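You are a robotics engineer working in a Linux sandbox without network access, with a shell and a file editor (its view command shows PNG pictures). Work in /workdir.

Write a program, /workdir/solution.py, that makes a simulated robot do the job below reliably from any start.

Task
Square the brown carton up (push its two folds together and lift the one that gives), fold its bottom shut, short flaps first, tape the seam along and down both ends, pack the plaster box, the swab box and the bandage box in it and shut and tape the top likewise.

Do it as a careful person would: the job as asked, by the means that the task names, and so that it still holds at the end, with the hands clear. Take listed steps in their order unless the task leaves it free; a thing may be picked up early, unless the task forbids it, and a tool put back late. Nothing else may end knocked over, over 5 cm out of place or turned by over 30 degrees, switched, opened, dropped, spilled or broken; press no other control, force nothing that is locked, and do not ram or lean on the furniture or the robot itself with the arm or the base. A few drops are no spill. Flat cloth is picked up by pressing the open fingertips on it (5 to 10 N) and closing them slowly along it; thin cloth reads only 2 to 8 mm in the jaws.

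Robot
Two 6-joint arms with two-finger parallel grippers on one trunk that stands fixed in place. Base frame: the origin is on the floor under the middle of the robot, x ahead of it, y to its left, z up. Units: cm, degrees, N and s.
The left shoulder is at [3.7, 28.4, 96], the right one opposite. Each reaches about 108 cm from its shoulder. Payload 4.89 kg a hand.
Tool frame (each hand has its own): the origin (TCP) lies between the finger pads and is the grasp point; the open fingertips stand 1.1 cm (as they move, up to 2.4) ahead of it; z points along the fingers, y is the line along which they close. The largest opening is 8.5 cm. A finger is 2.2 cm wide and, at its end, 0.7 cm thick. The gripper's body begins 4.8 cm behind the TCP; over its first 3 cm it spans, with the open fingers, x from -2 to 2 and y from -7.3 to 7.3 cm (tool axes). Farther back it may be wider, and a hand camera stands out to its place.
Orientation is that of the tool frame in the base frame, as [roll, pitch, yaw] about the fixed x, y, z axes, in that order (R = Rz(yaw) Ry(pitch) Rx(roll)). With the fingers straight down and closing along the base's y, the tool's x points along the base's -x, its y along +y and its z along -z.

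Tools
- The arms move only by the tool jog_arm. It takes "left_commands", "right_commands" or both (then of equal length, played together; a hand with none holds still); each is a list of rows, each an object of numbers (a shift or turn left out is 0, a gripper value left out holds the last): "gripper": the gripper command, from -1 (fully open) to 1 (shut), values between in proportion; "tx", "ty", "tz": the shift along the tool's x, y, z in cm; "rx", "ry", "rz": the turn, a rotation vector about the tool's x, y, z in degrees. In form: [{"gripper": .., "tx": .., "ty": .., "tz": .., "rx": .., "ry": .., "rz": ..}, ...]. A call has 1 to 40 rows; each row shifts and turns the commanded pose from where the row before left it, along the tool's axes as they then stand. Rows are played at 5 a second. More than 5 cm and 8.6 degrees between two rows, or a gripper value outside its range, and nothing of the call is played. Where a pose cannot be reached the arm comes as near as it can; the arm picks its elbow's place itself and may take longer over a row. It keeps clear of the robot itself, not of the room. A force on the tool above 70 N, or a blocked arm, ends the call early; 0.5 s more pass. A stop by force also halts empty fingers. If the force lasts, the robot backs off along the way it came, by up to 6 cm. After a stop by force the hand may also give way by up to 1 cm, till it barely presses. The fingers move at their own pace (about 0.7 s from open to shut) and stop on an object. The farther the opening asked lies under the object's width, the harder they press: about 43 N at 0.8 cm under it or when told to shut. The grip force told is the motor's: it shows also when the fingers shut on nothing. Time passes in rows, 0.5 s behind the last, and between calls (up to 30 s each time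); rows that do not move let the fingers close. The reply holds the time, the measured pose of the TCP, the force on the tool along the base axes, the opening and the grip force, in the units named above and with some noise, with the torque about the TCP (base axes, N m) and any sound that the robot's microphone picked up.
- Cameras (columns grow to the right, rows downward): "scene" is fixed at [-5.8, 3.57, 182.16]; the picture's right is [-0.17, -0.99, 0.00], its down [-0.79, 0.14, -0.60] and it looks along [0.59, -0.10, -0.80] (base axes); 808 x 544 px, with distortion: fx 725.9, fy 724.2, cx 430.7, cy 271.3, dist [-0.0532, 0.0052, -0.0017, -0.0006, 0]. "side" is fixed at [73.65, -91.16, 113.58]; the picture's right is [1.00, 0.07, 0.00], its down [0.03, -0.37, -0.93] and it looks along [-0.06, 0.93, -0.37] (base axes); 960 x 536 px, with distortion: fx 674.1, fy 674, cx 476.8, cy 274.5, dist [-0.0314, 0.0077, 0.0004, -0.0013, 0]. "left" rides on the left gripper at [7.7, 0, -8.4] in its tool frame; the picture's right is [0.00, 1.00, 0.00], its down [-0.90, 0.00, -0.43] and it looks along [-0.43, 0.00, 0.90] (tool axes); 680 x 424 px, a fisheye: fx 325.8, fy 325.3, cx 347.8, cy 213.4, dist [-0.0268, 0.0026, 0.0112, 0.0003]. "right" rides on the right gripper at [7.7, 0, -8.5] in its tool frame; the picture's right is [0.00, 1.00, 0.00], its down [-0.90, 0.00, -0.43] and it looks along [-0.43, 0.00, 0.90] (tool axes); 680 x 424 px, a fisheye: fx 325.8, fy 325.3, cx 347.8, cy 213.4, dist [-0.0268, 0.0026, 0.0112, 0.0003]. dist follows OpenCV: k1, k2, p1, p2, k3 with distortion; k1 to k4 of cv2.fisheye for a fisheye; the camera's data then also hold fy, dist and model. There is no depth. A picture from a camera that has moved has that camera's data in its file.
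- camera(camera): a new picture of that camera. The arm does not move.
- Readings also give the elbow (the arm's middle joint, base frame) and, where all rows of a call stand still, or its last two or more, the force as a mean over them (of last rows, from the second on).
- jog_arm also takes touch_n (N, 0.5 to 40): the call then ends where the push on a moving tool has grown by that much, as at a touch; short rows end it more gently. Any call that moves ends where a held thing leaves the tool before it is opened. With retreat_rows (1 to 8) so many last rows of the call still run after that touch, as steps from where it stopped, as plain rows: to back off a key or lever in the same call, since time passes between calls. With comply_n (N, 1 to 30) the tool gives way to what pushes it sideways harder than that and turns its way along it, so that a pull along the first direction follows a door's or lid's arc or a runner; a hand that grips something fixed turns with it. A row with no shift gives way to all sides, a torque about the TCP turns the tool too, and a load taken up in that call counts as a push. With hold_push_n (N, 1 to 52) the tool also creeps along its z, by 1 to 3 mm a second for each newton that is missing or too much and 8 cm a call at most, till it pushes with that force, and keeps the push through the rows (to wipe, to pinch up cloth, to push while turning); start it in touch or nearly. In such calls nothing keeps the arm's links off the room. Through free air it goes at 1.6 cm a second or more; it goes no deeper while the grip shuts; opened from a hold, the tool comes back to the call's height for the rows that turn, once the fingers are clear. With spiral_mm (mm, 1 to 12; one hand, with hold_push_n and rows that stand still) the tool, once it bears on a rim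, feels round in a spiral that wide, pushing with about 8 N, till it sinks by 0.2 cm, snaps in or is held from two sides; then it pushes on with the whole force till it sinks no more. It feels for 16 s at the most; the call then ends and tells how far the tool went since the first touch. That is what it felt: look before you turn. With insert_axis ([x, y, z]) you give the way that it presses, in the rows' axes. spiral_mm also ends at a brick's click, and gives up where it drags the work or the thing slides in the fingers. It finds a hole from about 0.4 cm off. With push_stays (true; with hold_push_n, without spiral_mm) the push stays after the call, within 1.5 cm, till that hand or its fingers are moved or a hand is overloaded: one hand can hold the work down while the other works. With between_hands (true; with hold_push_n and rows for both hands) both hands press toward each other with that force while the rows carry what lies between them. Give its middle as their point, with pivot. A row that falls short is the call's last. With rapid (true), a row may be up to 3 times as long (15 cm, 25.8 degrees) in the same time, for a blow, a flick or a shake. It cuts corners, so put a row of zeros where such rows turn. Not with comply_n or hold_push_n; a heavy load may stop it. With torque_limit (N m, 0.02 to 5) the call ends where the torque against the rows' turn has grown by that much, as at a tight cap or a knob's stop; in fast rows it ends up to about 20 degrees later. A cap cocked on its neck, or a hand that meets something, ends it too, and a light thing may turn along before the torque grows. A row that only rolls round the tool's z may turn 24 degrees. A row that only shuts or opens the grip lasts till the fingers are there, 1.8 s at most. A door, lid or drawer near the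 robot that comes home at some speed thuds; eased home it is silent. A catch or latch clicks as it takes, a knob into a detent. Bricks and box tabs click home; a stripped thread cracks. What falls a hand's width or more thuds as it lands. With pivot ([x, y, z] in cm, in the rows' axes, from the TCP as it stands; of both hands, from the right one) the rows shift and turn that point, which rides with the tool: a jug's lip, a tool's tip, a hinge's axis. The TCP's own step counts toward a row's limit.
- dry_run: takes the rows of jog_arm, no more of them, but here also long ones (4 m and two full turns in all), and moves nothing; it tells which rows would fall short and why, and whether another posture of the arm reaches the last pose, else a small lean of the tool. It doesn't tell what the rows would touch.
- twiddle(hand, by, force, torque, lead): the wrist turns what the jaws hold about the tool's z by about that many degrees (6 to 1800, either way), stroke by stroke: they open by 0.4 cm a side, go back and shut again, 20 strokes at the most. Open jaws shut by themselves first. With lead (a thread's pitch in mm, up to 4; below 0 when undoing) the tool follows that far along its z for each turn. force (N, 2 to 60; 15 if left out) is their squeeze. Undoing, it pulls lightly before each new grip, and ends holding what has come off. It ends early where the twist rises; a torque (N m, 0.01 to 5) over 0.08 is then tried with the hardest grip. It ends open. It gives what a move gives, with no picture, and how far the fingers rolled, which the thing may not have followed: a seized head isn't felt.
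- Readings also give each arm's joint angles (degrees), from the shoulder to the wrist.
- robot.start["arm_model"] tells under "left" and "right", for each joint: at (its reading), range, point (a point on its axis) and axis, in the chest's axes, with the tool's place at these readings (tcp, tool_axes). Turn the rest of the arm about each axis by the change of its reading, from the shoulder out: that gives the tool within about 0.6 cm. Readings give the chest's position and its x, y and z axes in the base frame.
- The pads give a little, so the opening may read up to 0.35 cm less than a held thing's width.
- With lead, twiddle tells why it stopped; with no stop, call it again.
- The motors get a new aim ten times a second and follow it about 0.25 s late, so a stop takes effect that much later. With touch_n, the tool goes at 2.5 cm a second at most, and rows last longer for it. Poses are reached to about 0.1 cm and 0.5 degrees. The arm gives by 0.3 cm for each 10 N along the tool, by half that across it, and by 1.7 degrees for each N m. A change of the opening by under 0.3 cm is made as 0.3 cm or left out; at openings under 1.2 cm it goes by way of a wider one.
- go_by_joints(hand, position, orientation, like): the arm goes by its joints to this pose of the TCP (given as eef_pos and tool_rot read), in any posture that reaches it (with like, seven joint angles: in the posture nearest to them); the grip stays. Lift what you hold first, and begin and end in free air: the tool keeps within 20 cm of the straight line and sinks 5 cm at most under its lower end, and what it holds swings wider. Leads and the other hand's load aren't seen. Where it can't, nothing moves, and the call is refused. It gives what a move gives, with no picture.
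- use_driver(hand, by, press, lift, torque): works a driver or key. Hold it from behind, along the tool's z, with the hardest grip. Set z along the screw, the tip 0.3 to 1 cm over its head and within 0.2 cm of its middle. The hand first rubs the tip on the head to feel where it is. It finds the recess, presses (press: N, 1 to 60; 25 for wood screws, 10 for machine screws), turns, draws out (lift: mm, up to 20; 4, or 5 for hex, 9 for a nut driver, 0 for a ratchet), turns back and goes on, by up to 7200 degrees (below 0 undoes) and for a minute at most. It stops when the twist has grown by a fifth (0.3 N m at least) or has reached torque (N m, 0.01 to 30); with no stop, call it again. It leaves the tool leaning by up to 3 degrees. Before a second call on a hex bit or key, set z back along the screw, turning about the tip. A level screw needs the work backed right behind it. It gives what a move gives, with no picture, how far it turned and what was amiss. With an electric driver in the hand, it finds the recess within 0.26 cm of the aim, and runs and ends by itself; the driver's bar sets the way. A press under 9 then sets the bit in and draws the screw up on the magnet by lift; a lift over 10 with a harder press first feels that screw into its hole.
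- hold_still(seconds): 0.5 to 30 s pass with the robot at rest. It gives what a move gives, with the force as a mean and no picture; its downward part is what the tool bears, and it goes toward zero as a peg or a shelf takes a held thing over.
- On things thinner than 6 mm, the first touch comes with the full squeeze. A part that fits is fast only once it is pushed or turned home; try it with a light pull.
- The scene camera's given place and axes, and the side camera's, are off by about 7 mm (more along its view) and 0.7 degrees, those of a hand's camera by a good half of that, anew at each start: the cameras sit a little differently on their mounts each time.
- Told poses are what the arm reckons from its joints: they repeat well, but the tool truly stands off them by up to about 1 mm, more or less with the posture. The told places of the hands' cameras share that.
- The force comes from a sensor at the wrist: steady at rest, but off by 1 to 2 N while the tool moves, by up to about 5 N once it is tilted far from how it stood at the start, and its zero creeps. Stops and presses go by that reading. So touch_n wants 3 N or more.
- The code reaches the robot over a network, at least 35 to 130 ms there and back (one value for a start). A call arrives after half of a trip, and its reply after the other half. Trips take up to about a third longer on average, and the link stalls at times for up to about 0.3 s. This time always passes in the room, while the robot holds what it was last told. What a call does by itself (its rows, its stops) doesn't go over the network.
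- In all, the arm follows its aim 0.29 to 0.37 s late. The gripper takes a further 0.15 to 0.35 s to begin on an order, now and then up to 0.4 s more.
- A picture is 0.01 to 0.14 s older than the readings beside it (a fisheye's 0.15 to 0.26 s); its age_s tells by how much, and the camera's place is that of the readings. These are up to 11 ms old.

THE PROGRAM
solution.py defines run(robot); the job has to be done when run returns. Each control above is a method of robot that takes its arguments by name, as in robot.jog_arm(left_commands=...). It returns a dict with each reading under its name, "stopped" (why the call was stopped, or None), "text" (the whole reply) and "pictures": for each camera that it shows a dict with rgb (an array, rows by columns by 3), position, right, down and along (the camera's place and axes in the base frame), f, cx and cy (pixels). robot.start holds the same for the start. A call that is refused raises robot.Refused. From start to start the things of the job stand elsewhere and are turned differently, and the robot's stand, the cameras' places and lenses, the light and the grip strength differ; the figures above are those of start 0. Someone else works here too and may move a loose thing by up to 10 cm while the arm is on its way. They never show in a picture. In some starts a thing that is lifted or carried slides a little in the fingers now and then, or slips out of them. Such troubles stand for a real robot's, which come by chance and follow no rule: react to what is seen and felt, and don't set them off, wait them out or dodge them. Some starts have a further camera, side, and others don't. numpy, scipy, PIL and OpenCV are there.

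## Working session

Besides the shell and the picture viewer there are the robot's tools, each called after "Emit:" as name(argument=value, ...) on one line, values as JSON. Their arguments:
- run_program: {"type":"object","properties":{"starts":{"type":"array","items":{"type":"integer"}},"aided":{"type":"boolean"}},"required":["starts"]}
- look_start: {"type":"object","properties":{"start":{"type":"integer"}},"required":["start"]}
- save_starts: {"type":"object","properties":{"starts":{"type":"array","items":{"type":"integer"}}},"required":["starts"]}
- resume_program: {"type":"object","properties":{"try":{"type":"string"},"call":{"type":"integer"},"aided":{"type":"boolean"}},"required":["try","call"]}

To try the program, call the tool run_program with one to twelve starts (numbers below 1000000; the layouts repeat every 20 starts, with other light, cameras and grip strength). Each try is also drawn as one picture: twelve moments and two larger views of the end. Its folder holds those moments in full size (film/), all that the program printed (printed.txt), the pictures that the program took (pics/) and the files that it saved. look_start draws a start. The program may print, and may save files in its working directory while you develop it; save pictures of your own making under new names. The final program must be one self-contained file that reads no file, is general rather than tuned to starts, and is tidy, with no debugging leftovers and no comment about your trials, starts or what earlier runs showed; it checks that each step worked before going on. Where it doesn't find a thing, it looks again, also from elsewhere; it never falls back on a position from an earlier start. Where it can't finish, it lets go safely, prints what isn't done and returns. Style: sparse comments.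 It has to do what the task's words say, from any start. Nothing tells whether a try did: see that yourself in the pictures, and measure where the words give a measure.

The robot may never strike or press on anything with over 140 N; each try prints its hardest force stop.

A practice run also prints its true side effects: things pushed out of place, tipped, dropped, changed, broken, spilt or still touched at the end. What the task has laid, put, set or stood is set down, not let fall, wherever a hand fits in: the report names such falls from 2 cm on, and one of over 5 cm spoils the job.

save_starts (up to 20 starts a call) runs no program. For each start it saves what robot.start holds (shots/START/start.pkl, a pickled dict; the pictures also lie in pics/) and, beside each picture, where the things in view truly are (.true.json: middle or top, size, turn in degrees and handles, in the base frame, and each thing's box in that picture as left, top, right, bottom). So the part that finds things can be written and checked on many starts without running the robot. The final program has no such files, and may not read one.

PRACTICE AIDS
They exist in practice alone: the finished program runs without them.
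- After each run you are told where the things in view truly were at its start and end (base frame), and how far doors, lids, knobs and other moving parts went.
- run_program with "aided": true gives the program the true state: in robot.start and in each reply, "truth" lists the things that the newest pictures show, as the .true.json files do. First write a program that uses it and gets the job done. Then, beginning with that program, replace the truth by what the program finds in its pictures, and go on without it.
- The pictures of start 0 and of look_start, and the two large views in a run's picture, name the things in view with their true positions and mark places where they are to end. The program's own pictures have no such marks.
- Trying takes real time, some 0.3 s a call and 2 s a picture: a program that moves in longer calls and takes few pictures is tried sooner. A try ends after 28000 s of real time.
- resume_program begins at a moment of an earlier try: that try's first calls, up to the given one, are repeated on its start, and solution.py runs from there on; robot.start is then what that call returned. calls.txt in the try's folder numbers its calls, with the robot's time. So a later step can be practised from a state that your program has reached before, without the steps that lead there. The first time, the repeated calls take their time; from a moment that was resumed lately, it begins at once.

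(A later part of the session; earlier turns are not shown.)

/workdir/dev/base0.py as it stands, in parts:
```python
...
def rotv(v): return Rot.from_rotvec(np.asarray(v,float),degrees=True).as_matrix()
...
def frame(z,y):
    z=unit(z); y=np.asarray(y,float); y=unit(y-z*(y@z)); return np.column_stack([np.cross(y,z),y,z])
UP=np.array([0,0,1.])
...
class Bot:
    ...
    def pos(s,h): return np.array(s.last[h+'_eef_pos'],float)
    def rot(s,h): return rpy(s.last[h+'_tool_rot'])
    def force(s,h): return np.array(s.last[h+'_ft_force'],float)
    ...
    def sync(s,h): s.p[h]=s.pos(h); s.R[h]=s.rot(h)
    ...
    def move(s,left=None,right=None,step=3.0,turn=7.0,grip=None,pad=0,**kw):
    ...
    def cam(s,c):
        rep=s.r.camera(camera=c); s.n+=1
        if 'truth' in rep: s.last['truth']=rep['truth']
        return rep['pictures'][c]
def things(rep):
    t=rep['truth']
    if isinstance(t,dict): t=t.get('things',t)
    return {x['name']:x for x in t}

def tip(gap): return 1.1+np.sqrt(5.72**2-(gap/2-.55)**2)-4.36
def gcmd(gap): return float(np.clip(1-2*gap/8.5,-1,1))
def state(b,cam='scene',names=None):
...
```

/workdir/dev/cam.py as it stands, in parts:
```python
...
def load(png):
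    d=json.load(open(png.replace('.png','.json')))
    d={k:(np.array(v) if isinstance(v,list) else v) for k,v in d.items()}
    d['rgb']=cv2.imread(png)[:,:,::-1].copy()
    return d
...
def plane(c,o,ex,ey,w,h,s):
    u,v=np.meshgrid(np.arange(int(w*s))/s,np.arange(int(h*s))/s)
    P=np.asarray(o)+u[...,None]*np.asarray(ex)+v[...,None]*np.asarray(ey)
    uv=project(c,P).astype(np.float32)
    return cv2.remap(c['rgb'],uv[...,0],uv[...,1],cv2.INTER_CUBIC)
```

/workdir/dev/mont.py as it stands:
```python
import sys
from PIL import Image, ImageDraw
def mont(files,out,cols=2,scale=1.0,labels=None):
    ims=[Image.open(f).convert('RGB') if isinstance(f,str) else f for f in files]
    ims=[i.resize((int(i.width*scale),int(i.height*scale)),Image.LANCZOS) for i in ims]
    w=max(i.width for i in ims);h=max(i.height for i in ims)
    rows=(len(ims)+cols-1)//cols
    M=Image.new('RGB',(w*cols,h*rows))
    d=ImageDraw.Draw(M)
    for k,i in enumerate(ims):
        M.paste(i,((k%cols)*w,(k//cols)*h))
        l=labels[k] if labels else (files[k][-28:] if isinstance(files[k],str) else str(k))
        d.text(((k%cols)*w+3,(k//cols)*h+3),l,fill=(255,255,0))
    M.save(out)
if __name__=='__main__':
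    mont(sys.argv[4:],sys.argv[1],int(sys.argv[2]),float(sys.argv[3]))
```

View /workdir/v/a.png

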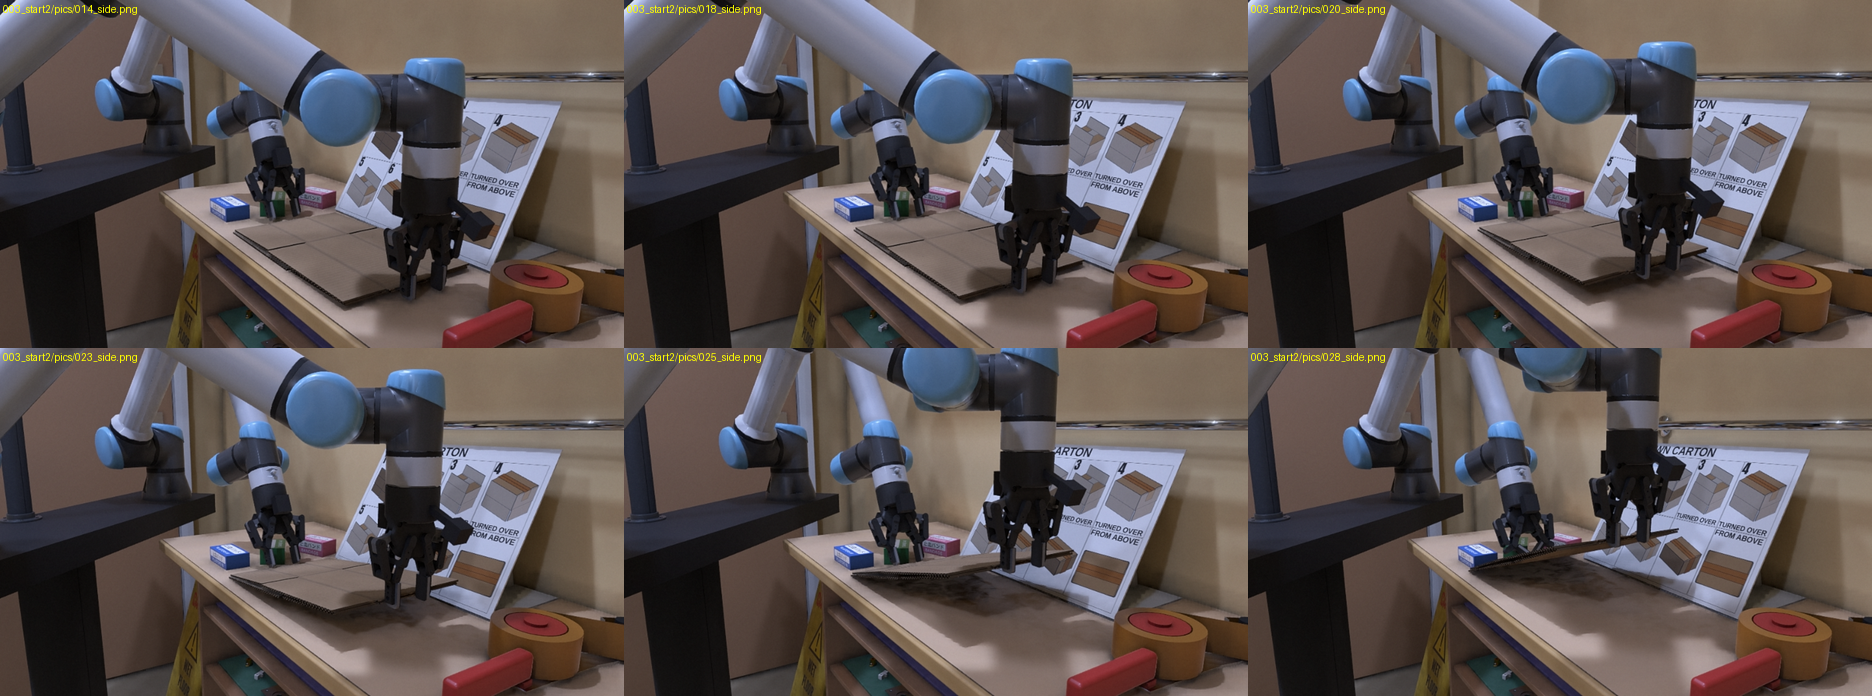

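```bash
cd /workdir
cat > dev/e2.py <<'E'
def run(robot):
    b=Bot(robot); T=things(robot.start); g=T['brown carton']
    a=np.radians(g['yaw']); u=np.array([np.cos(a),np.sin(a),0]); v=np.cross(UP,u)
    O=np.array([*g['centre'][:2],72.]); b.B=np.column_stack([u,v,UP]); b.O=O
    P=lambda x,y,z:O+x*u+y*v+z*UP
    gap=5; t=tip(gap)
    RL=frame(-UP,v); RR=frame(-UP,-v)
    L=lambda x,z:(P(x,0,z)-RL@np.array([-1.1,0,t]),RL)
    Rr=lambda x,z,R=RR:(P(x,0,z)-R@np.array([-1.1,0,t]),R)
    b.move(left=L(-12,22),right=Rr(27,22),grip={'left':gcmd(gap),'right':gcmd(gap)})
    b.move(left=L(-12,1.5),right=Rr(27,1.5))
    b.move(left=L(-12,0),right=Rr(27,.05),step=.5,pad=1)
    b.move(left=L(-11,0),right=Rr(25.4,.05),step=.3,pad=3)
    state(b,'side')
    for z in (3,6):
        b.move(left=(None,None),right=Rr(-11+np.sqrt(36.4**2-z*z),z),step=1,pad=3)
    state(b,'side')
    for d in np.arange(35.9,32,-.5):
        b.move(left=(None,None),right=Rr(-11+np.sqrt(d**2-36),6),step=.25,pad=3)
        T=state(b,'side')
        if T['brown carton right wall']['now']>12: break
    for ph in (35,50,60):
        f=np.radians(ph)
        b.move(left=(None,None),right=Rr(11.4+15*np.cos(f),15*np.sin(f)-1),step=1,pad=3)
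        state(b,'side')
    b.move(right=(b.p['right']+u*10,None),step=1,pad=3)
    state(b,'side')
    robot.hold_still(seconds=10)
    state(b,'side')
E
cat dev/base0.py dev/e2.py > solution.py
python3 - <<'E'
import sys; sys.path.insert(0,'dev')
from cam import *; from mont import mont; from PIL import Image
ims=[]
for st,h in [(0,'right'),(13,'right'),(6,'right'),(12,'left')]:
    s=pickle.load(open(f'shots/{st}/start.pkl','rb')); c=s['pictures']['side']; p=np.array(s[h+'_eef_pos'])
    k=25
    ex=np.array([1,0,0.]) if st in(0,13) else np.array([0,-1,0.])
    im=plane(c,p-ex*13+[0,0,22],ex,[0,0,-1],26,26,k).copy()
    im=np.clip(im.astype(float)*1.8,0,255).astype(np.uint8)
    for x in range(-12,13):
        for y in range(-3,22):
            cv2.circle(im,(int((x+13)*k),int((22-y)*k)),1 if (x%5 or y%5) else 3,(0,255,0),-1)
    ims.append(Image.fromarray(im))
mont(ims,'v/a.png',4,.75)
E
```

```text
(no output)
```

Emit:
run_program(starts=[2], aided=true)

```text
start 2: the program ran to its end; ended at 51 s after 34 calls; force stops 1, the hardest at 73 N; side effects: none; picture: runs/004_start2/film.png
truly, at the start (base frame, cm): brown carton middle [65.0, -7.1, 72.2], turned -45.0 degrees; plaster box middle [43.1, 3.3, 73.6], turned -44.0 degrees; brown carton inside top [62.0, -10.1, 79.8], turned -45.0 degrees; swab box middle [52.0, 8.6, 73.9], turned 106.0 degrees; bandage box middle [60.0, 17.1, 73.8], turned -28.0 degrees; brown carton left bottom flap middle [56.7, -10.5, 72.8], turned to 0.0 degrees (shut 90.0, open 0.0); brown carton front bottom flap middle [58.9, -13.2, 72.2], turned to 0.0 degrees (shut 90.0, open 0.0); brown carton back bottom flap middle [69.5, -23.8, 73.1], turned to 0.0 degrees (shut 90.0, open 0.0); brown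 carton left wall middle [62.5, -4.6, 72.8], turned to 2.0 degrees (shut 90.0, open 0.0); brown carton right bottom flap middle [72.3, -26.0, 72.4], turned to -0.0 degrees (shut 90.0, open 0.0); brown carton back wall middle [75.6, -17.7, 73.1], turned to 178.0 degrees (shut 90.0, open 0.0); brown carton left top flap middle [68.4, 1.2, 72.8], turned to 0.0 degrees (shut 90.0, open 0.0); brown carton right wall middle [78.1, -20.2, 72.4], turned to 2.0 degrees (shut 90.0, open 0.0); brown carton front top flap middle [71.1, -1.0, 72.2], turned to 0.0 degrees (shut 90.0, open 0.0); brown carton back top flap middle [81.7, -11.6, 73.1], turned to 0.0 degrees (shut 90.0, open 0.0); brown carton right top flap middle [83.9, -14.4, 72.4], turned to -0.0 degrees (shut 90.0, open 0.0)
truly, at the end (base frame, cm): brown carton middle [64.2, -6.3, 72.2], turned -45.0 degrees; plaster box middle [43.1, 3.3, 73.6], turned -44.0 degrees; brown carton inside top [61.3, -9.3, 79.8], turned -45.0 degrees; swab box middle [52.0, 8.6, 73.9], turned 106.0 degrees; bandage box middle [60.0, 17.1, 73.8], turned -28.0 degrees; brown carton left wall middle [61.7, -3.8, 72.8], turned to 2.0 degrees (shut 90.0, open 0.0); brown carton left top flap middle [67.5, 2.0, 72.8], turned to 0.2 degrees (shut 90.0, open 0.0); brown carton left bottom flap middle [55.9, -9.7, 72.8], turned to 0.1 degrees (shut 90.0, open 0.0); brown carton front top flap middle [70.3, -0.2, 72.2], turned to 0.0 degrees (shut 90.0, open 0.0); brown carton front bottom flap middle [58.1, -12.4, 72.2], turned to 0.2 degrees (shut 90.0, open 0.0); red tape gun middle [96.5, -32.9, 74.9], turned 45.0 degrees; brown carton right wall middle [77.4, -19.4, 72.4], turned to 2.0 degrees (shut 90.0, open 0.0); brown carton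 right bottom flap middle [71.5, -25.2, 72.4], turned to 0.1 degrees (shut 90.0, open 0.0); brown carton right top flap middle [83.2, -13.5, 72.4], turned to -0.1 degrees (shut 90.0, open 0.0); brown carton back wall middle [74.9, -16.9, 73.1], turned to 178.0 degrees (shut 90.0, open 0.0); brown carton back bottom flap middle [68.8, -23.0, 73.1], turned to 0.3 degrees (shut 90.0, open 0.0)
truly, parts that move: brown carton left bottom flap turns from 90 (shut) to 0 (open) degrees: 0 at the start, 0 to 0.1 on the way, 0.1 at the end; brown carton front bottom flap turns from 90 (shut) to 0 (open) degrees: 0 at the start, 0 to 0.2 on the way, 0.2 at the end; brown carton back bottom flap turns from 90 (shut) to 0 (open) degrees: 0 at the start, 0 to 0.3 on the way, 0.3 at the end; brown carton left wall turns from 90 (shut) to 0 (open) degrees: 2 at the start, 2 to 2 on the way, 2 at the end; brown carton right bottom flap turns from 90 (shut) to 0 (open) degrees: -0 at the start, -0 to 0.1 on the way, 0.1 at the end; brown carton back wall turns from 90 (shut) to 0 (open) degrees: 178 at the start, 178 to 178 on the way, 178 at the end; brown carton left top flap turns from 90 (shut) to 0 (open) degrees: 0 at the start, 0 to 0.2 on the way, 0.2 at the end; brown carton right wall turns from 90 (shut) to 0 (open) degrees: 2 at the start, 2 to 2 on the way, 2 at the end
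  67  117   91 -132]
   STATE back b=0 back t=0 back wall=178 front b=0 front t=-0 left b=0 left t=0 left wall=2 right b=-0 right t=-0 right wall=2
    brown carton [-0.92 -0.07  2.5 ] {'yaw': -45.0, 'tilt': 12, 'size': [22.0, 9.6, 0.4]}
#27 t=35.7 stop=None
   l [-13.12  -0.06   2.06] e [-1.02 -0.06 -0.06] re [ 0.1  1.5 -0.1] F [-34.7  -0.2   8.7] T [ 0.07  0.27 -0.09] g 5.04 0.7 q [ 27  40  99 138  90 -18]
   r [23.96 -0.17 13.83] e [ 1.81 -0.17  1.22] re [ 0.3 -2.6 -0.1] F [47.4 -0.4 14.9] T [-0.21 -0.65  0.23] g 5.08 2.0 q [   4   46   69  116   92 -131]
   STATE back b=0 back t=0 back wall=178 front b=0 front t=-0 left b=0 left t=0 left wall=2 right b=-0 right t=-0 right wall=2
    brown carton [-1.56 -0.    3.6 ] {'yaw': -45.0, 'tilt': 18, 'size': [22.0, 9.6, 0.4]}
#29 t=37.3 stop=stopped in row 5 (right hand): the force on the tool passed its limit at 73 N (the readings are from after the stop); the commanded pose is now the measured one
   l [-13.5   -0.08   2.1 ] e [-1.4  -0.08 -0.02] re [ 0.   2.2 -0.2] F [-3.5 -0.1  1.9] T [ 0.02  0.06 -0.04] g 5.04 0.3 q [ 27  40  99 138  91 -18]
   r [22.91 -0.21 15.82] e [ 2.91 -0.21  1.71] re [ 0.4 -3.6 -0.2] F [2.9 0.1 0.6] T [-0.04  0.05  0.02] g 4.96 0.3 q [   5   43   70  116   92 -130]
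    TXT ['stops so far: 1, the hardest at 73 N', 'stopped in row 5 (right hand): the force on the tool passed its limit at 73 N (the readings are from after the stop); the commanded pose is now the measured one']
   STATE back b=0 back t=0 back wall=178 front b=0 front t=-0 left b=0 left t=0 left wall=2 right b=-0 right t=-0 right wall=2
    brown carton [-2.05 -0.07  4.2 ] {'yaw': -45.0, 'tilt': 21, 'size': [22.0, 9.6, 0.4]}
#31 t=40.7 stop=None
   r [32.87 -0.22 15.83] e [-0.04 -0.01  0.01] re [-0.1 -0.2  0.2] F [-0.4  0.4 -0.1] T [-0.06 -0.04  0.01] g 5.04 0.1 q [  -1   51   55  109   92 -136]
    TXT ['stops so far: 1, the hardest at 73 N']
   STATE back b=0 back wall=178 front b=0 front t=0 left b=0 left t=0 left wall=2 right b=0 right t=-0 right wall=2
    brown carton [-1.13  0.    0.2 ] {'yaw': -45.0, 'tilt': 0, 'size': [22.0, 9.6, 0.4]}
    red tape gun [40.52  4.03  2.9 ] {'yaw': 45.0, 'tilt': 0, 'size': [30.7, 12.5, 5.8]}
   STATE back b=0 back wall=178 front b=0 front t=0 left b=0 left t=0 left wall=2 right b=0 right t=-0 right wall=2
    brown carton [-1.13  0.    0.2 ] {'yaw': -45.0, 'tilt': 0, 'size': [22.0, 9.6, 0.4]}
    red tape gun [40.52  4.03  2.9 ] {'yaw': 45.0, 'tilt': 0, 'size': [30.7, 12.5, 5.8]}
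```

View /workdir/v/a.png

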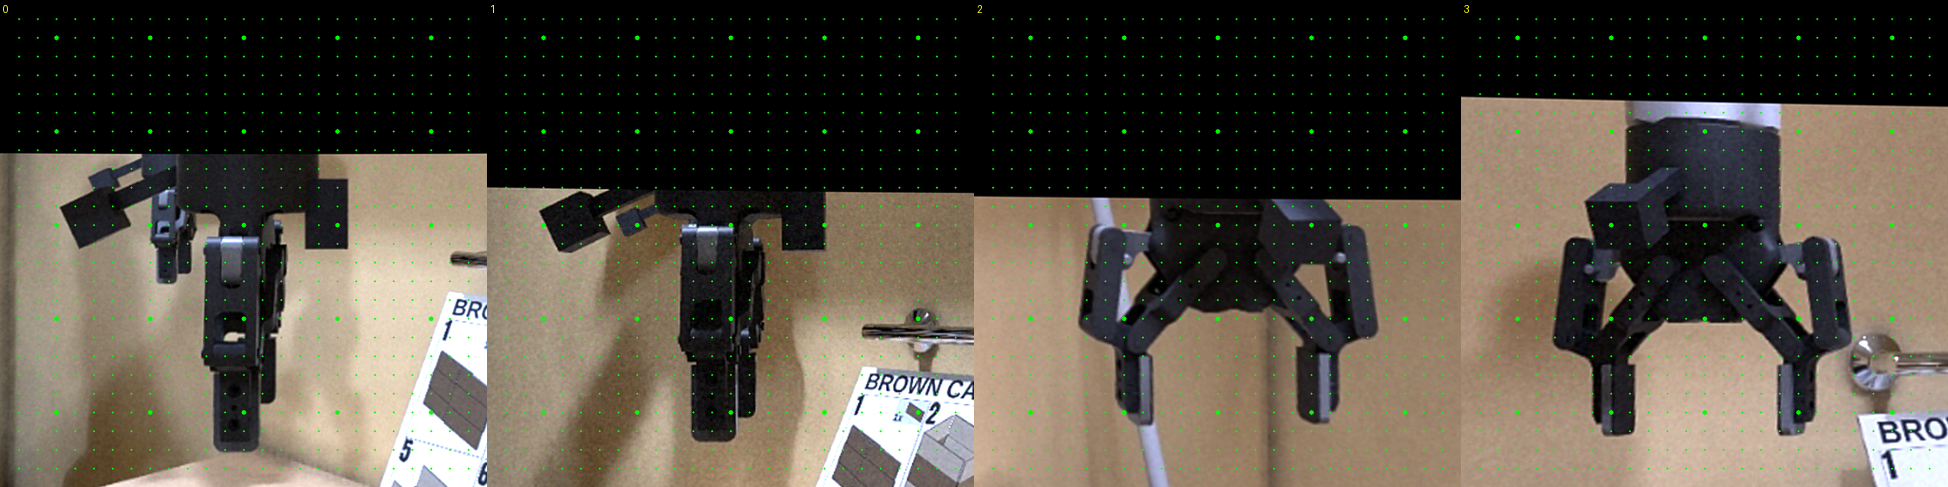

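```bash
cd /workdir; grep -v STATE runs/004_start2/printed.txt | cut -c1-130 | sed -n 7,62p; ls runs/004_start2/pics/ | grep side.png | tr '\n' ' '
python3 - <<'E'
import sys,glob; sys.path.insert(0,'dev')
from mont import mont; from PIL import Image
fs=sorted(glob.glob('runs/004_start2/pics/*side.png'))
mont([Image.open(f).crop((330,230,780,500)) for f in (fs[1],fs[2],fs[6],fs[10])],'v/a.png',2,2)
E
```

```text
#3 t=8.4 stop=None
   l [-13.13  -0.01   2.09] e [-0.03 -0.01 -0.03] re [-0.  0. -0.] F [-0.5  0.6  1.2] T [-0.07 -0.06  0.01] g 5.04 0.2 q [ 27  40 
   r [28.12 -0.04  2.2 ] e [ 0.02 -0.04  0.03] re [ 0.1  0.3 -0. ] F [-0.2  0.6  0.7] T [-0.08 -0.03  0.01] g 5.04 0.0 q [   1   5
#4 t=11.0 stop=None
   l [-12.37  -0.02   2.1 ] e [-0.27 -0.02 -0.02] re [ 0.   0.4 -0. ] F [-7.8 -0.1  2.2] T [ 0.01  0.03 -0.02] g 5.04 0.7 q [ 27  
   r [26.71  0.01  2.31] e [0.21 0.01 0.14] re [ 0.2 -0.4  0. ] F [ 7.4  0.2 -0.5] T [-0.08 -0.11  0.07] g 5.04 0.0 q [   2   56  
    brown carton [-0.28 -0.    0.2 ] {'yaw': -45.0, 'tilt': 0, 'size': [22.0, 9.6, 0.4]}
    red tape gun [40.52  4.03  2.9 ] {'yaw': 45.0, 'tilt': 0, 'size': [30.7, 12.5, 5.8]}
#6 t=13.0 stop=None
   l [-12.4   -0.02   2.09] e [-0.3  -0.02 -0.03] re [ 0.   0.4 -0.1] F [-8.6  0.1  2. ] T [ 0.    0.04 -0.04] g 5.04 0.6 q [ 27  
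   r [26.55 -0.05  5.23] e [ 0.18 -0.05  0.11] re [ 0.2 -0.4 -0.1] F [7.9 0.3 0.1] T [-0.05 -0.11  0.02] g 5.04 0.0 q [   2   54  
#7 t=15.1 stop=None
   l [-12.37  -0.02   2.08] e [-0.27 -0.02 -0.04] re [-0.   0.4 -0. ] F [-7.8 -0.1  1.6] T [ 0.01  0.03 -0.05] g 5.04 0.0 q [ 27  
   r [26.21 -0.06  8.2 ] e [ 0.21 -0.06  0.08] re [ 0.2 -0.4 -0.1] F [6.6 0.6 0.2] T [-0.1  -0.13  0.01] g 5.04 0.1 q [   2   51  
    brown carton [-0.42  0.    1.9 ] {'yaw': -45.0, 'tilt': 9, 'size': [22.0, 9.6, 0.4]}
#9 t=17.1 stop=None
   l [-12.51  -0.04   2.1 ] e [-0.41 -0.04 -0.02] re [ 0.   0.6 -0. ] F [-13.5   0.5   3.4] T [ 0.03  0.07 -0.06] g 5.04 0.0 q [ 2
   r [26.03 -0.08  8.45] e [ 0.53 -0.08  0.33] re [ 0.2 -0.8 -0.1] F [14.4  0.3  1.6] T [-0.08 -0.18  0.04] g 5.04 0.1 q [   2   5
    brown carton [-0.57 -0.    2.  ] {'yaw': -45.0, 'tilt': 10, 'size': [22.0, 9.6, 0.4]}
#11 t=19.2 stop=None
   l [-12.71  -0.05   2.09] e [-0.61 -0.05 -0.03] re [ 0.   0.9 -0.1] F [-18.9  -0.2   5.4] T [ 0.07  0.21 -0.07] g 5.04 0.3 q [ 2
   r [25.81 -0.13  8.52] e [ 0.82 -0.13  0.4 ] re [ 0.2 -1.2 -0.1] F [21.7  0.1  3. ] T [-0.08 -0.3   0.08] g 5.04 0.0 q [   3   5
    brown carton [-0.78 -0.07  2.  ] {'yaw': -45.0, 'tilt': 10, 'size': [22.0, 9.6, 0.4]}
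#13 t=21.2 stop=None
   l [-12.86  -0.05   2.08] e [-0.76 -0.05 -0.04] re [ 0.   1.2 -0.1] F [-24.3   0.3   6.8] T [-0.01  0.33 -0.07] g 5.04 0.1 q [ 2
   r [25.59 -0.13  8.64] e [ 1.11 -0.13  0.52] re [ 0.2 -1.5 -0.1] F [28.1  0.1  4.2] T [-0.15 -0.43  0.11] g 5.04 0.2 q [   3   5
    brown carton [-0.92 -0.07  2.1 ] {'yaw': -45.0, 'tilt': 10, 'size': [22.0, 9.6, 0.4]}
#15 t=23.2 stop=None
   l [-13.02  -0.06   2.1 ] e [-0.92 -0.06 -0.02] re [ 0.   1.4 -0.1] F [-30.4   0.1   8.4] T [ 0.    0.38 -0.08] g 5.04 0.5 q [ 2
   r [25.36 -0.13  8.81] e [ 1.38 -0.13  0.69] re [ 0.2 -2.  -0.1] F [35.9  0.1  5.9] T [-0.21 -0.53  0.16] g 5.04 0.2 q [   3   5
    brown carton [-1.06 -0.07  2.1 ] {'yaw': -45.0, 'tilt': 10, 'size': [22.0, 9.6, 0.4]}
#17 t=25.2 stop=None
   l [-13.16  -0.06   2.08] e [-1.06 -0.06 -0.04] re [ 0.   1.7 -0.2] F [-36.    0.1  10. ] T [ 0.03  0.4  -0.13] g 5.04 0.6 q [ 2
   r [25.15 -0.21  8.98] e [ 1.69 -0.21  0.86] re [ 0.2 -2.4 -0.2] F [42.6  0.2  7.1] T [-0.23 -0.63  0.17] g 5.04 0.3 q [   3   5
    brown carton [-1.34 -0.07  2.2 ] {'yaw': -45.0, 'tilt': 10, 'size': [22.0, 9.6, 0.4]}
#19 t=27.2 stop=None
   l [-13.3   -0.04   2.09] e [-1.2  -0.04 -0.03] re [ 0.   1.9 -0.2] F [-41.   -0.1  10.9] T [ 0.11  0.45 -0.2 ] g 5.04 0.5 q [ 2
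   r [24.98 -0.3   9.1 ] e [ 2.02 -0.3   0.98] re [ 0.2 -2.8 -0.3] F [51.  -0.2  9. ] T [-0.18 -0.79  0.16] g 5.04 0.2 q [   3   4
    brown carton [-1.41 -0.14  2.2 ] {'yaw': -45.0, 'tilt': 11, 'size': [22.0, 9.6, 0.4]}
#21 t=29.3 stop=None
   l [-13.47  -0.06   2.09] e [-1.37 -0.06 -0.03] re [ 0.   2.1 -0.2] F [-46.5   0.1  13. ] T [ 0.05  0.47 -0.15] g 5.08 0.6 q [ 2
   r [24.74 -0.22  9.26] e [ 2.29 -0.22  1.14] re [ 0.3 -3.3 -0.3] F [59.1 -0.6 10.4] T [-0.19 -0.91  0.25] g 5.04 0.8 q [   4   4
    brown carton [-1.63 -0.07  2.2 ] {'yaw': -45.0, 'tilt': 11, 'size': [22.0, 9.6, 0.4]}
#23 t=31.3 stop=None
   l [-13.64  -0.06   2.1 ] e [-1.54 -0.06 -0.02] re [ 0.   2.4 -0.2] F [-51.5  -0.7  14.7] T [ 0.21  0.59 -0.19] g 5.08 1.1 q [ 2
   r [24.54 -0.26  9.38] e [ 2.6  -0.26  1.26] re [ 0.3 -3.7 -0.3] F [65.7 -0.4 12.2] T [-0.27 -1.06  0.28] g 5.04 1.0 q [   4   4
    brown carton [-1.84 -0.14  2.3 ] {'yaw': -45.0, 'tilt': 11, 'size': [22.0, 9.6, 0.4]}
#25 t=33.5 stop=None
   l [-12.76  -0.04   2.09] e [-0.66 -0.04 -0.03] re [ 0.  1. -0.] F [-20.7   0.2   6. ] T [-0.01  0.25 -0.05] g 5.04 1.0 q [ 27  
   r [25.43 -0.1  10.15] e [ 0.64 -0.1   0.43] re [ 0.2 -1.  -0.1] F [17.2  0.2  3.3] T [-0.1  -0.3   0.08] g 5.04 0.0 q [   3   4
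    brown carton [-0.92 -0.07  2.5 ] {'yaw': -45.0, 'tilt': 12, 'size': [22.0, 9.6, 0.4]}
#27 t=35.7 stop=None
   l [-13.12  -0.06   2.06] e [-1.02 -0.06 -0.06] re [ 0.1  1.5 -0.1] F [-34.7  -0.2   8.7] T [ 0.07  0.27 -0.09] g 5.04 0.7 q [ 2
   r [23.96 -0.17 13.83] e [ 1.81 -0.17  1.22] re [ 0.3 -2.6 -0.1] F [47.4 -0.4 14.9] T [-0.21 -0.65  0.23] g 5.08 2.0 q [   4   4
    brown carton [-1.56 -0.    3.6 ] {'yaw': -45.0, 'tilt': 18, 'size': [22.0, 9.6, 0.4]}
#29 t=37.3 stop=stopped in row 5 (right hand): the force on the tool passed its limit at 73 N (the readings are from after the sto
000_side.png 006_side.png 010_side.png 012_side.png 015_side.png 017_side.png 019_side.png 022_side.png 024_side.png 026_side.png 029_side.png 031_side.png 033_side.png 036_side.png 038_side.png 041_side.png 
```

View /workdir/v/a.png

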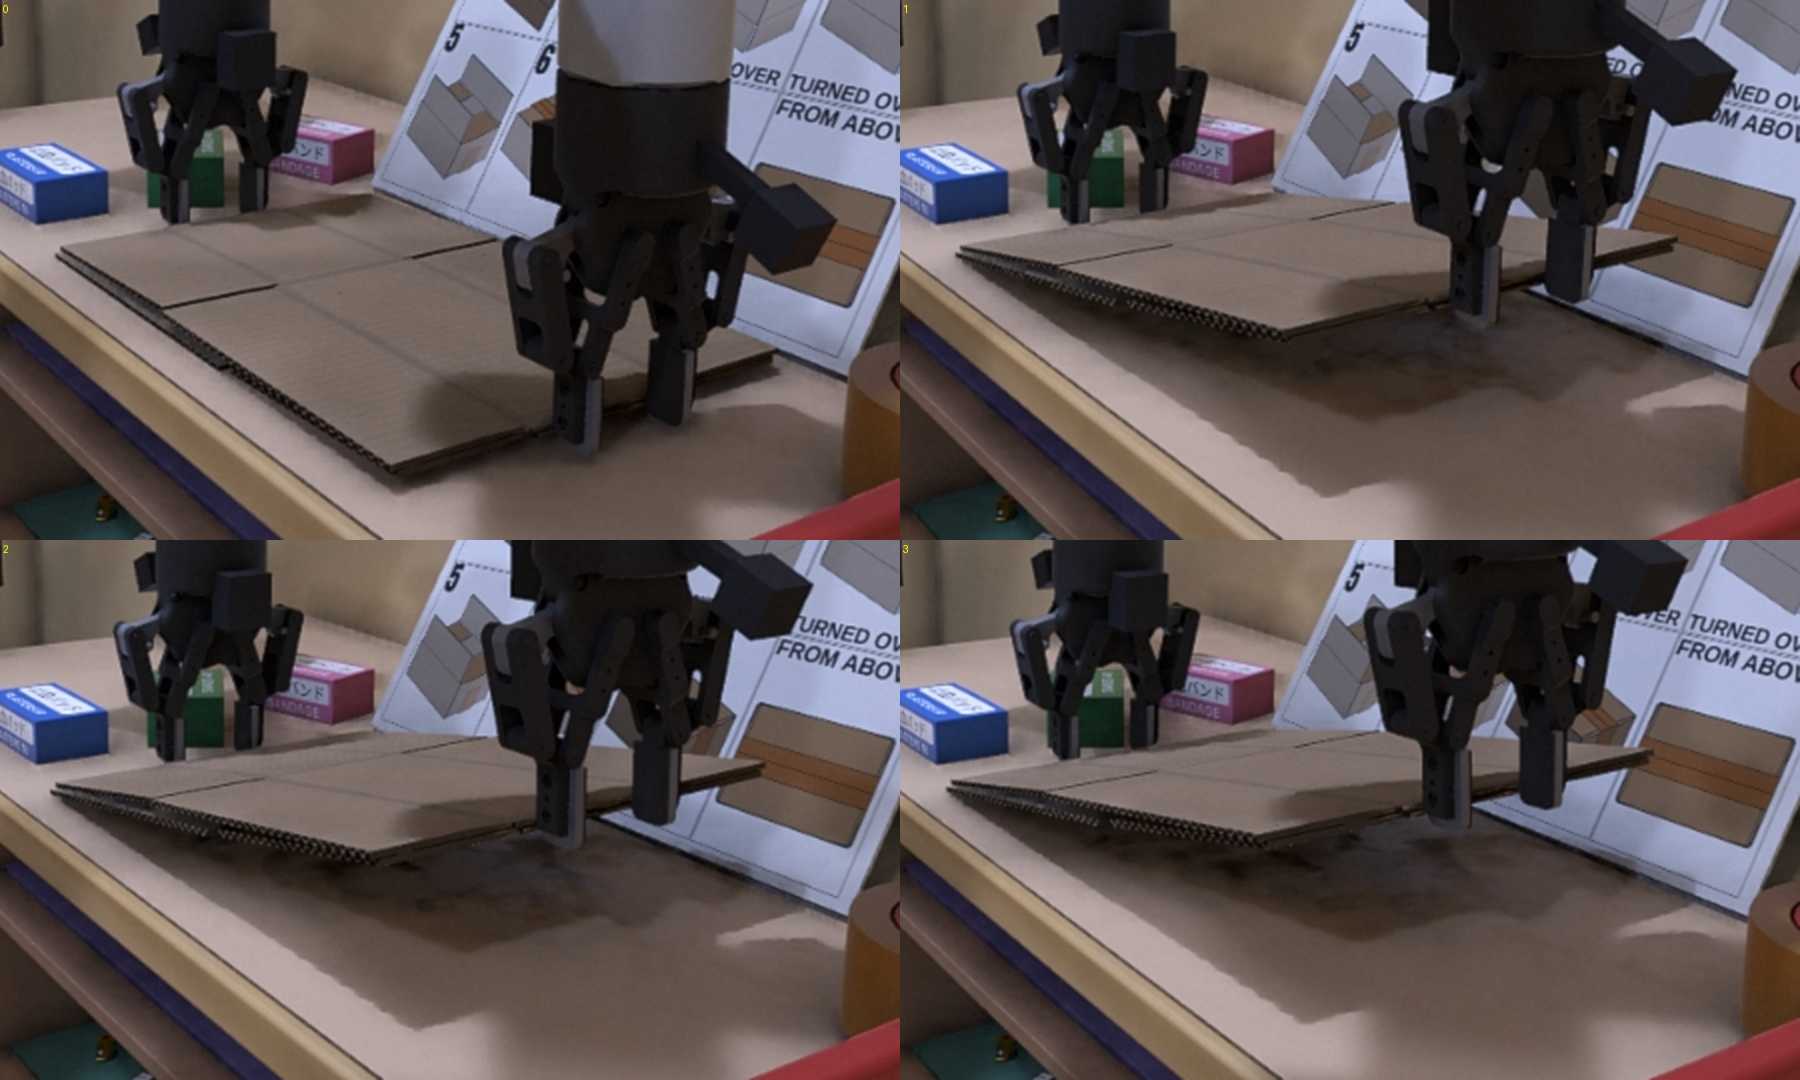

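```bash
cd /workdir
cat > dev/e2.py <<'E'
def run(robot):
    b=Bot(robot); T=things(robot.start); g=T['brown carton']
    a=np.radians(g['yaw']); u=np.array([np.cos(a),np.sin(a),0]); v=np.cross(UP,u)
    O=np.array([*g['centre'][:2],72.]); b.B=np.column_stack([u,v,UP]); b.O=O
    P=lambda x,y,z:O+x*u+y*v+z*UP
    gap=5; t=tip(gap); E=np.array([-1.1,0,t])
    b.verbose=False
    def edge(h): return b.B.T@(b.pos(h)+b.rot(h)@E-O)
    def show(s): print(s,'L',edge('left')[[0,2]],'R',edge('right')[[0,2]],'d %.2f'%np.linalg.norm(edge('left')-edge('right')),'F',(b.B.T@b.force('right'))[[0,2]])
    first=True
    for lL,hL,lR,hR in [(8,.35,18,.87),(8,.35,15,.65),(8,.35,20,1.05),(3,.15,18,.87)]:
        RL=rotv(-v*lL)@frame(-UP,v); RR=rotv(v*lR)@frame(-UP,-v)
        L=lambda x,z:(P(x,0,z)-RL@E,RL)
        Rr=lambda x,z:(P(x,0,z)-RR@E,RR)
        if first: b.move(left=L(-12,22),right=Rr(27,22),grip={'left':gcmd(gap),'right':gcmd(gap)}); first=False
        b.sync('left'); b.sync('right')
        b.move(left=L(-12.5,2),right=Rr(27,2),pad=1)
        b.sync('left'); b.sync('right')
        b.move(left=L(-12.5,hL),right=Rr(27,hR),step=.5,pad=1); show('down')
        pop=False
        for d,z in [(36.4,0),(36.4,1.5),(35.7,1.5),(35,1.5),(34.3,1.5)]:
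            b.move(left=L(-11,hL),right=Rr(-11+d,hR+z),step=.3,pad=2); show(f'{d} {z}')
            if np.linalg.norm(edge('left')-edge('right'))<36.3: pop=True; break
        state(b,'side')
        if pop: break
        b.move(left=L(-11,hL),right=Rr(25.4,hR),step=.5)
        b.move(left=L(-12.5,hL),right=Rr(27,hR),step=.5,pad=2)
    if not pop: return
    for ph in (25,35,50,60):
        f=np.radians(ph)
        b.move(left=(None,None),right=Rr(10.6+15*np.cos(f),15*np.sin(f)+.35),step=1,pad=3); show(str(ph))
        state(b,'side')
    b.move(right=(b.p['right']+u*10,None),step=1,pad=3)
    state(b,'side')
    robot.hold_still(seconds=10)
    state(b,'side')
E
cat dev/base0.py dev/e2.py > solution.py
```

```text
(no output)
```

Emit:
run_program(starts=[2], aided=true)

```text
start 2: the program ran to its end; ended at 73 s after 41 calls; force stops 0; side effects: none; picture: runs/005_start2/film.png
truly, at the start (base frame, cm): brown carton middle [65.0, -7.1, 72.2], turned -45.0 degrees; plaster box middle [43.1, 3.3, 73.6], turned -44.0 degrees; brown carton inside top [62.0, -10.1, 79.8], turned -45.0 degrees; swab box middle [52.0, 8.6, 73.9], turned 106.0 degrees; bandage box middle [60.0, 17.1, 73.8], turned -28.0 degrees; brown carton left bottom flap middle [56.7, -10.5, 72.8], turned to 0.0 degrees (shut 90.0, open 0.0); brown carton front bottom flap middle [58.9, -13.2, 72.2], turned to 0.0 degrees (shut 90.0, open 0.0); brown carton back bottom flap middle [69.5, -23.8, 73.1], turned to 0.0 degrees (shut 90.0, open 0.0); brown carton left wall middle [62.5, -4.6, 72.8], turned to 2.0 degrees (shut 90.0, open 0.0); brown carton right bottom flap middle [72.3, -26.0, 72.4], turned to -0.0 degrees (shut 90.0, open 0.0); brown carton back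 wall middle [75.6, -17.7, 73.1], turned to 178.0 degrees (shut 90.0, open 0.0); brown carton left top flap middle [68.4, 1.2, 72.8], turned to 0.0 degrees (shut 90.0, open 0.0); brown carton right wall middle [78.1, -20.2, 72.4], turned to 2.0 degrees (shut 90.0, open 0.0); brown carton front top flap middle [71.1, -1.0, 72.2], turned to 0.0 degrees (shut 90.0, open 0.0); brown carton back top flap middle [81.7, -11.6, 73.1], turned to 0.0 degrees (shut 90.0, open 0.0); brown carton right top flap middle [83.9, -14.4, 72.4], turned to -0.0 degrees (shut 90.0, open 0.0)
truly, at the end (base frame, cm): brown carton middle [64.8, -6.9, 72.2], turned -45.0 degrees; plaster box middle [43.1, 3.3, 73.6], turned -44.0 degrees; brown carton inside top [61.9, -9.9, 79.8], turned -45.0 degrees; swab box middle [52.0, 8.6, 73.9], turned 106.0 degrees; bandage box middle [60.0, 17.1, 73.8], turned -28.0 degrees; brown carton left wall middle [62.3, -4.5, 72.8], turned to 2.0 degrees (shut 90.0, open 0.0); brown carton right wall middle [78.0, -19.9, 72.4], turned to 2.0 degrees (shut 90.0, open 0.0); brown carton left top flap middle [68.1, 1.4, 72.8], turned to 0.0 degrees (shut 90.0, open 0.0); brown carton left bottom flap middle [56.5, -10.3, 72.8], turned to 0.0 degrees (shut 90.0, open 0.0); red tape gun middle [96.5, -32.9, 74.9], turned 45.0 degrees; brown carton right bottom flap middle [72.2, -25.8, 72.4], turned to -0.0 degrees (shut 90.0, open 0.0); brown carton right top flap middle [83.8, -14.1, 72.4], turned to -0.0 degrees (shut 90.0, open 0.0); brown carton back wall middle [75.5, -17.5, 73.1], turned to 178.0 degrees (shut 90.0, open 0.0); brown carton front top flap middle [70.9, -0.8, 72.2], turned to 0.0 degrees (shut 90.0, open 0.0); brown carton front bottom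 flap middle [58.8, -13.1, 72.2], turned to 0.0 degrees (shut 90.0, open 0.0); brown carton back bottom flap middle [69.4, -23.6, 73.1], turned to 0.0 degrees (shut 90.0, open 0.0)
truly, parts that move: brown carton left bottom flap turns from 90 (shut) to 0 (open) degrees: 0 at the start, 0 to 0 on the way, 0 at the end; brown carton front bottom flap turns from 90 (shut) to 0 (open) degrees: 0 at the start, 0 to 0 on the way, 0 at the end; brown carton back bottom flap turns from 90 (shut) to 0 (open) degrees: 0 at the start, 0 to 0 on the way, 0 at the end; brown carton left wall turns from 90 (shut) to 0 (open) degrees: 2 at the start, 2 to 10.1 on the way, 2 at the end; brown carton right bottom flap turns from 90 (shut) to 0 (open) degrees: -0 at the start, -0 to -0 on the way, -0 at the end; brown carton back wall turns from 90 (shut) to 0 (open) degrees: 178 at the start, 169.9 to 178 on the way, 178 at the end; brown carton left top flap turns from 90 (shut) to 0 (open) degrees: 0 at the start, 0 to 0 on the way, 0 at the end; brown carton right wall turns from 90 (shut) to 0 (open) degrees: 2 at the start, 2 to 10.1 on the way, 2 at the end
0.89] d 36.87 F [ 4.67 -0.5 ]
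36.4 1.5 L [-11.21   0.39] R [25.62  2.41] d 36.88 F [ 4.53 -0.4 ]
35.7 1.5 L [-11.4    0.39] R [25.31  2.56] d 36.78 F [13.29  0.2 ]
35 1.5 L [-11.63   0.38] R [24.99  2.73] d 36.69 F [22.42  2.1 ]
34.3 1.5 L [-11.87   0.35] R [24.7   2.93] d 36.66 F [30.62  3.6 ]
   STATE back b=0 back t=0 back wall=170 front b=0 front t=0 left b=0 left t=0 left wall=10 right b=-0 right t=-0 right wall=10
    brown carton [-0.92 -0.07  0.2 ] {'yaw': -45.0, 'tilt': 0, 'size': [22.0, 9.6, 0.4]}
down L [-12.53   0.34] R [27.04  0.7 ] d 39.57 F [-1.34  0.7 ]
36.4 0 L [-11.2    0.35] R [25.66  0.72] d 36.86 F [ 4.95 -0.5 ]
36.4 1.5 L [-11.21   0.34] R [25.62  2.25] d 36.87 F [ 4.88 -0.1 ]
35.7 1.5 L [-11.45   0.33] R [25.31  2.34] d 36.81 F [14.07  0.7 ]
35 1.5 L [-11.68   0.31] R [25.    2.58] d 36.76 F [22.91  2.1 ]
34.3 1.5 L [-11.92   0.3 ] R [24.71  2.74] d 36.70 F [32.53  3.9 ]
   STATE back b=0 back t=0 back wall=170 front b=0 front t=0 left b=0 left t=0 left wall=10 right b=-0 right t=-0 right wall=10
    brown carton [-0.99 -0.    0.2 ] {'yaw': -45.0, 'tilt': 0, 'size': [22.0, 9.6, 0.4]}
down L [-12.48   0.3 ] R [27.04  1.05] d 39.53 F [-1.34  0.2 ]
36.4 0 L [-11.17   0.33] R [25.69  1.08] d 36.87 F [5.66 0.  ]
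36.4 1.5 L [-11.17   0.32] R [25.64  2.57] d 36.88 F [3.75 0.1 ]
35.7 1.5 L [-11.45   0.31] R [25.33  2.7 ] d 36.86 F [13.65  0.4 ]
35 1.5 L [-11.67   0.31] R [24.99  2.9 ] d 36.75 F [21.85  1.9 ]
34.3 1.5 L [-11.88   0.28] R [24.68  3.06] d 36.67 F [31.11  4.1 ]
   STATE back b=0 back wall=170 front b=0 front t=0 left b=0 left t=0 left wall=10 right b=-0 right t=-0 right wall=10
    brown carton [-0.92 -0.07  0.2 ] {'yaw': -45.0, 'tilt': 0, 'size': [22.0, 9.6, 0.4]}
    red tape gun [40.52  4.03  2.9 ] {'yaw': 45.0, 'tilt': 0, 'size': [30.7, 12.5, 5.8]}
down L [-12.49   0.22] R [27.    0.83] d 39.50 F [-0.85  0.1 ]
36.4 0 L [-11.2    0.17] R [25.65  0.92] d 36.85 F [6.29 0.  ]
36.4 1.5 L [-11.18   0.16] R [25.65  2.34] d 36.89 F [ 4.17 -0.6 ]
35.7 1.5 L [-11.37   0.17] R [25.37  2.53] d 36.82 F [13.93  0.5 ]
35 1.5 L [-11.65   0.18] R [25.04  2.7 ] d 36.78 F [23.83  2.5 ]
34.3 1.5 L [-11.84   0.15] R [24.76  2.89] d 36.70 F [32.17  5.  ]
   STATE back b=0 back wall=170 front b=0 front t=0 left b=0 left t=0 left wall=10 right b=-0 right t=-0 right wall=10
    brown carton [-0.92 -0.07  0.2 ] {'yaw': -45.0, 'tilt': 0, 'size': [22.0, 9.6, 0.4]}
    red tape gun [40.52  4.03  2.9 ] {'yaw': 45.0, 'tilt': 0, 'size': [30.7, 12.5, 5.8]}
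```

```bash
cd /workdir
cat > dev/e2.py <<'E'
def run(robot):
    b=Bot(robot); T=things(robot.start); g=T['brown carton']
    a=np.radians(g['yaw']); u=np.array([np.cos(a),np.sin(a),0]); v=np.cross(UP,u)
    O=np.array([*g['centre'][:2],72.]); b.B=np.column_stack([u,v,UP]); b.O=O
    P=lambda x,y,z:O+x*u+y*v+z*UP
    gap=5; t=tip(gap); E=np.array([-1.1,0,t])
    b.verbose=False
    def edge(h): return b.B.T@(b.pos(h)+b.rot(h)@E-O)
    def show(s): print(s,'L',edge('left')[[0,2]],'R',edge('right')[[0,2]],'d %.2f'%np.linalg.norm(edge('left')-edge('right')),'FL',(b.B.T@b.force('left'))[[0,2]],'FR',(b.B.T@b.force('right'))[[0,2]],b.last['stopped'])
    def st():
        b.cam('side'); T=things(b.last); print('    phi',[T[n]['now'] for n in T if 'wall' in n],b.B.T@(np.array(T['brown carton']['centre'])-O),T['brown carton']['tilt'])
    def L(x,z,l=8): R=rotv(-v*l)@frame(-UP,v); return (P(x,0,z)-R@E,R)
    def Rr(x,z,l=18): R=rotv(v*l)@frame(-UP,-v); return (P(x,0,z)-R@E,R)
    b.move(left=L(-12,22),right=Rr(27,22),grip={'left':gcmd(gap),'right':gcmd(gap)})
    b.move(left=L(-12.5,2),right=Rr(27,2),pad=1)
    b.move(left=L(-12.5,.35),right=Rr(27,.87),step=.5,pad=1); show('down')
    b.move(left=L(-11,.35),right=Rr(25.2,.87),step=.3,pad=2); show('push')
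    def arc(ph,c=.6,r=15):
        f=np.radians(ph); return Rr(11-c+r*np.cos(f),.35+r*np.sin(f))
    for ph,c in ((8,.8),(15,.7),(25,.4),(35,.2),(45,.2),(60,.2)):
        b.move(right=arc(ph,c),step=1,pad=3); show(ph); st()
    b.move(right=[arc(p,-.5,14.3) for p in (50,40,30,20,10)],step=1,pad=3); show('back'); st()
    b.move(right=[arc(p,-.3,14.3) for p in (20,30,40,50,60)],step=1,pad=3); show('60'); st()
    b.move(left=L(-11,.6,15),pad=1)
    for ph in (70,80):
        b.move(right=arc(ph,-.3,14.3),step=1,pad=3); show(ph); st()
    b.move(right=[arc(p,-.5,14.3) for p in (70,60,50,40,30,20,10)],step=1,pad=3); show('back'); st()
    robot.hold_still(seconds=20); st()
E
cat dev/base0.py dev/e2.py > solution.py
```

```text
(no output)
```

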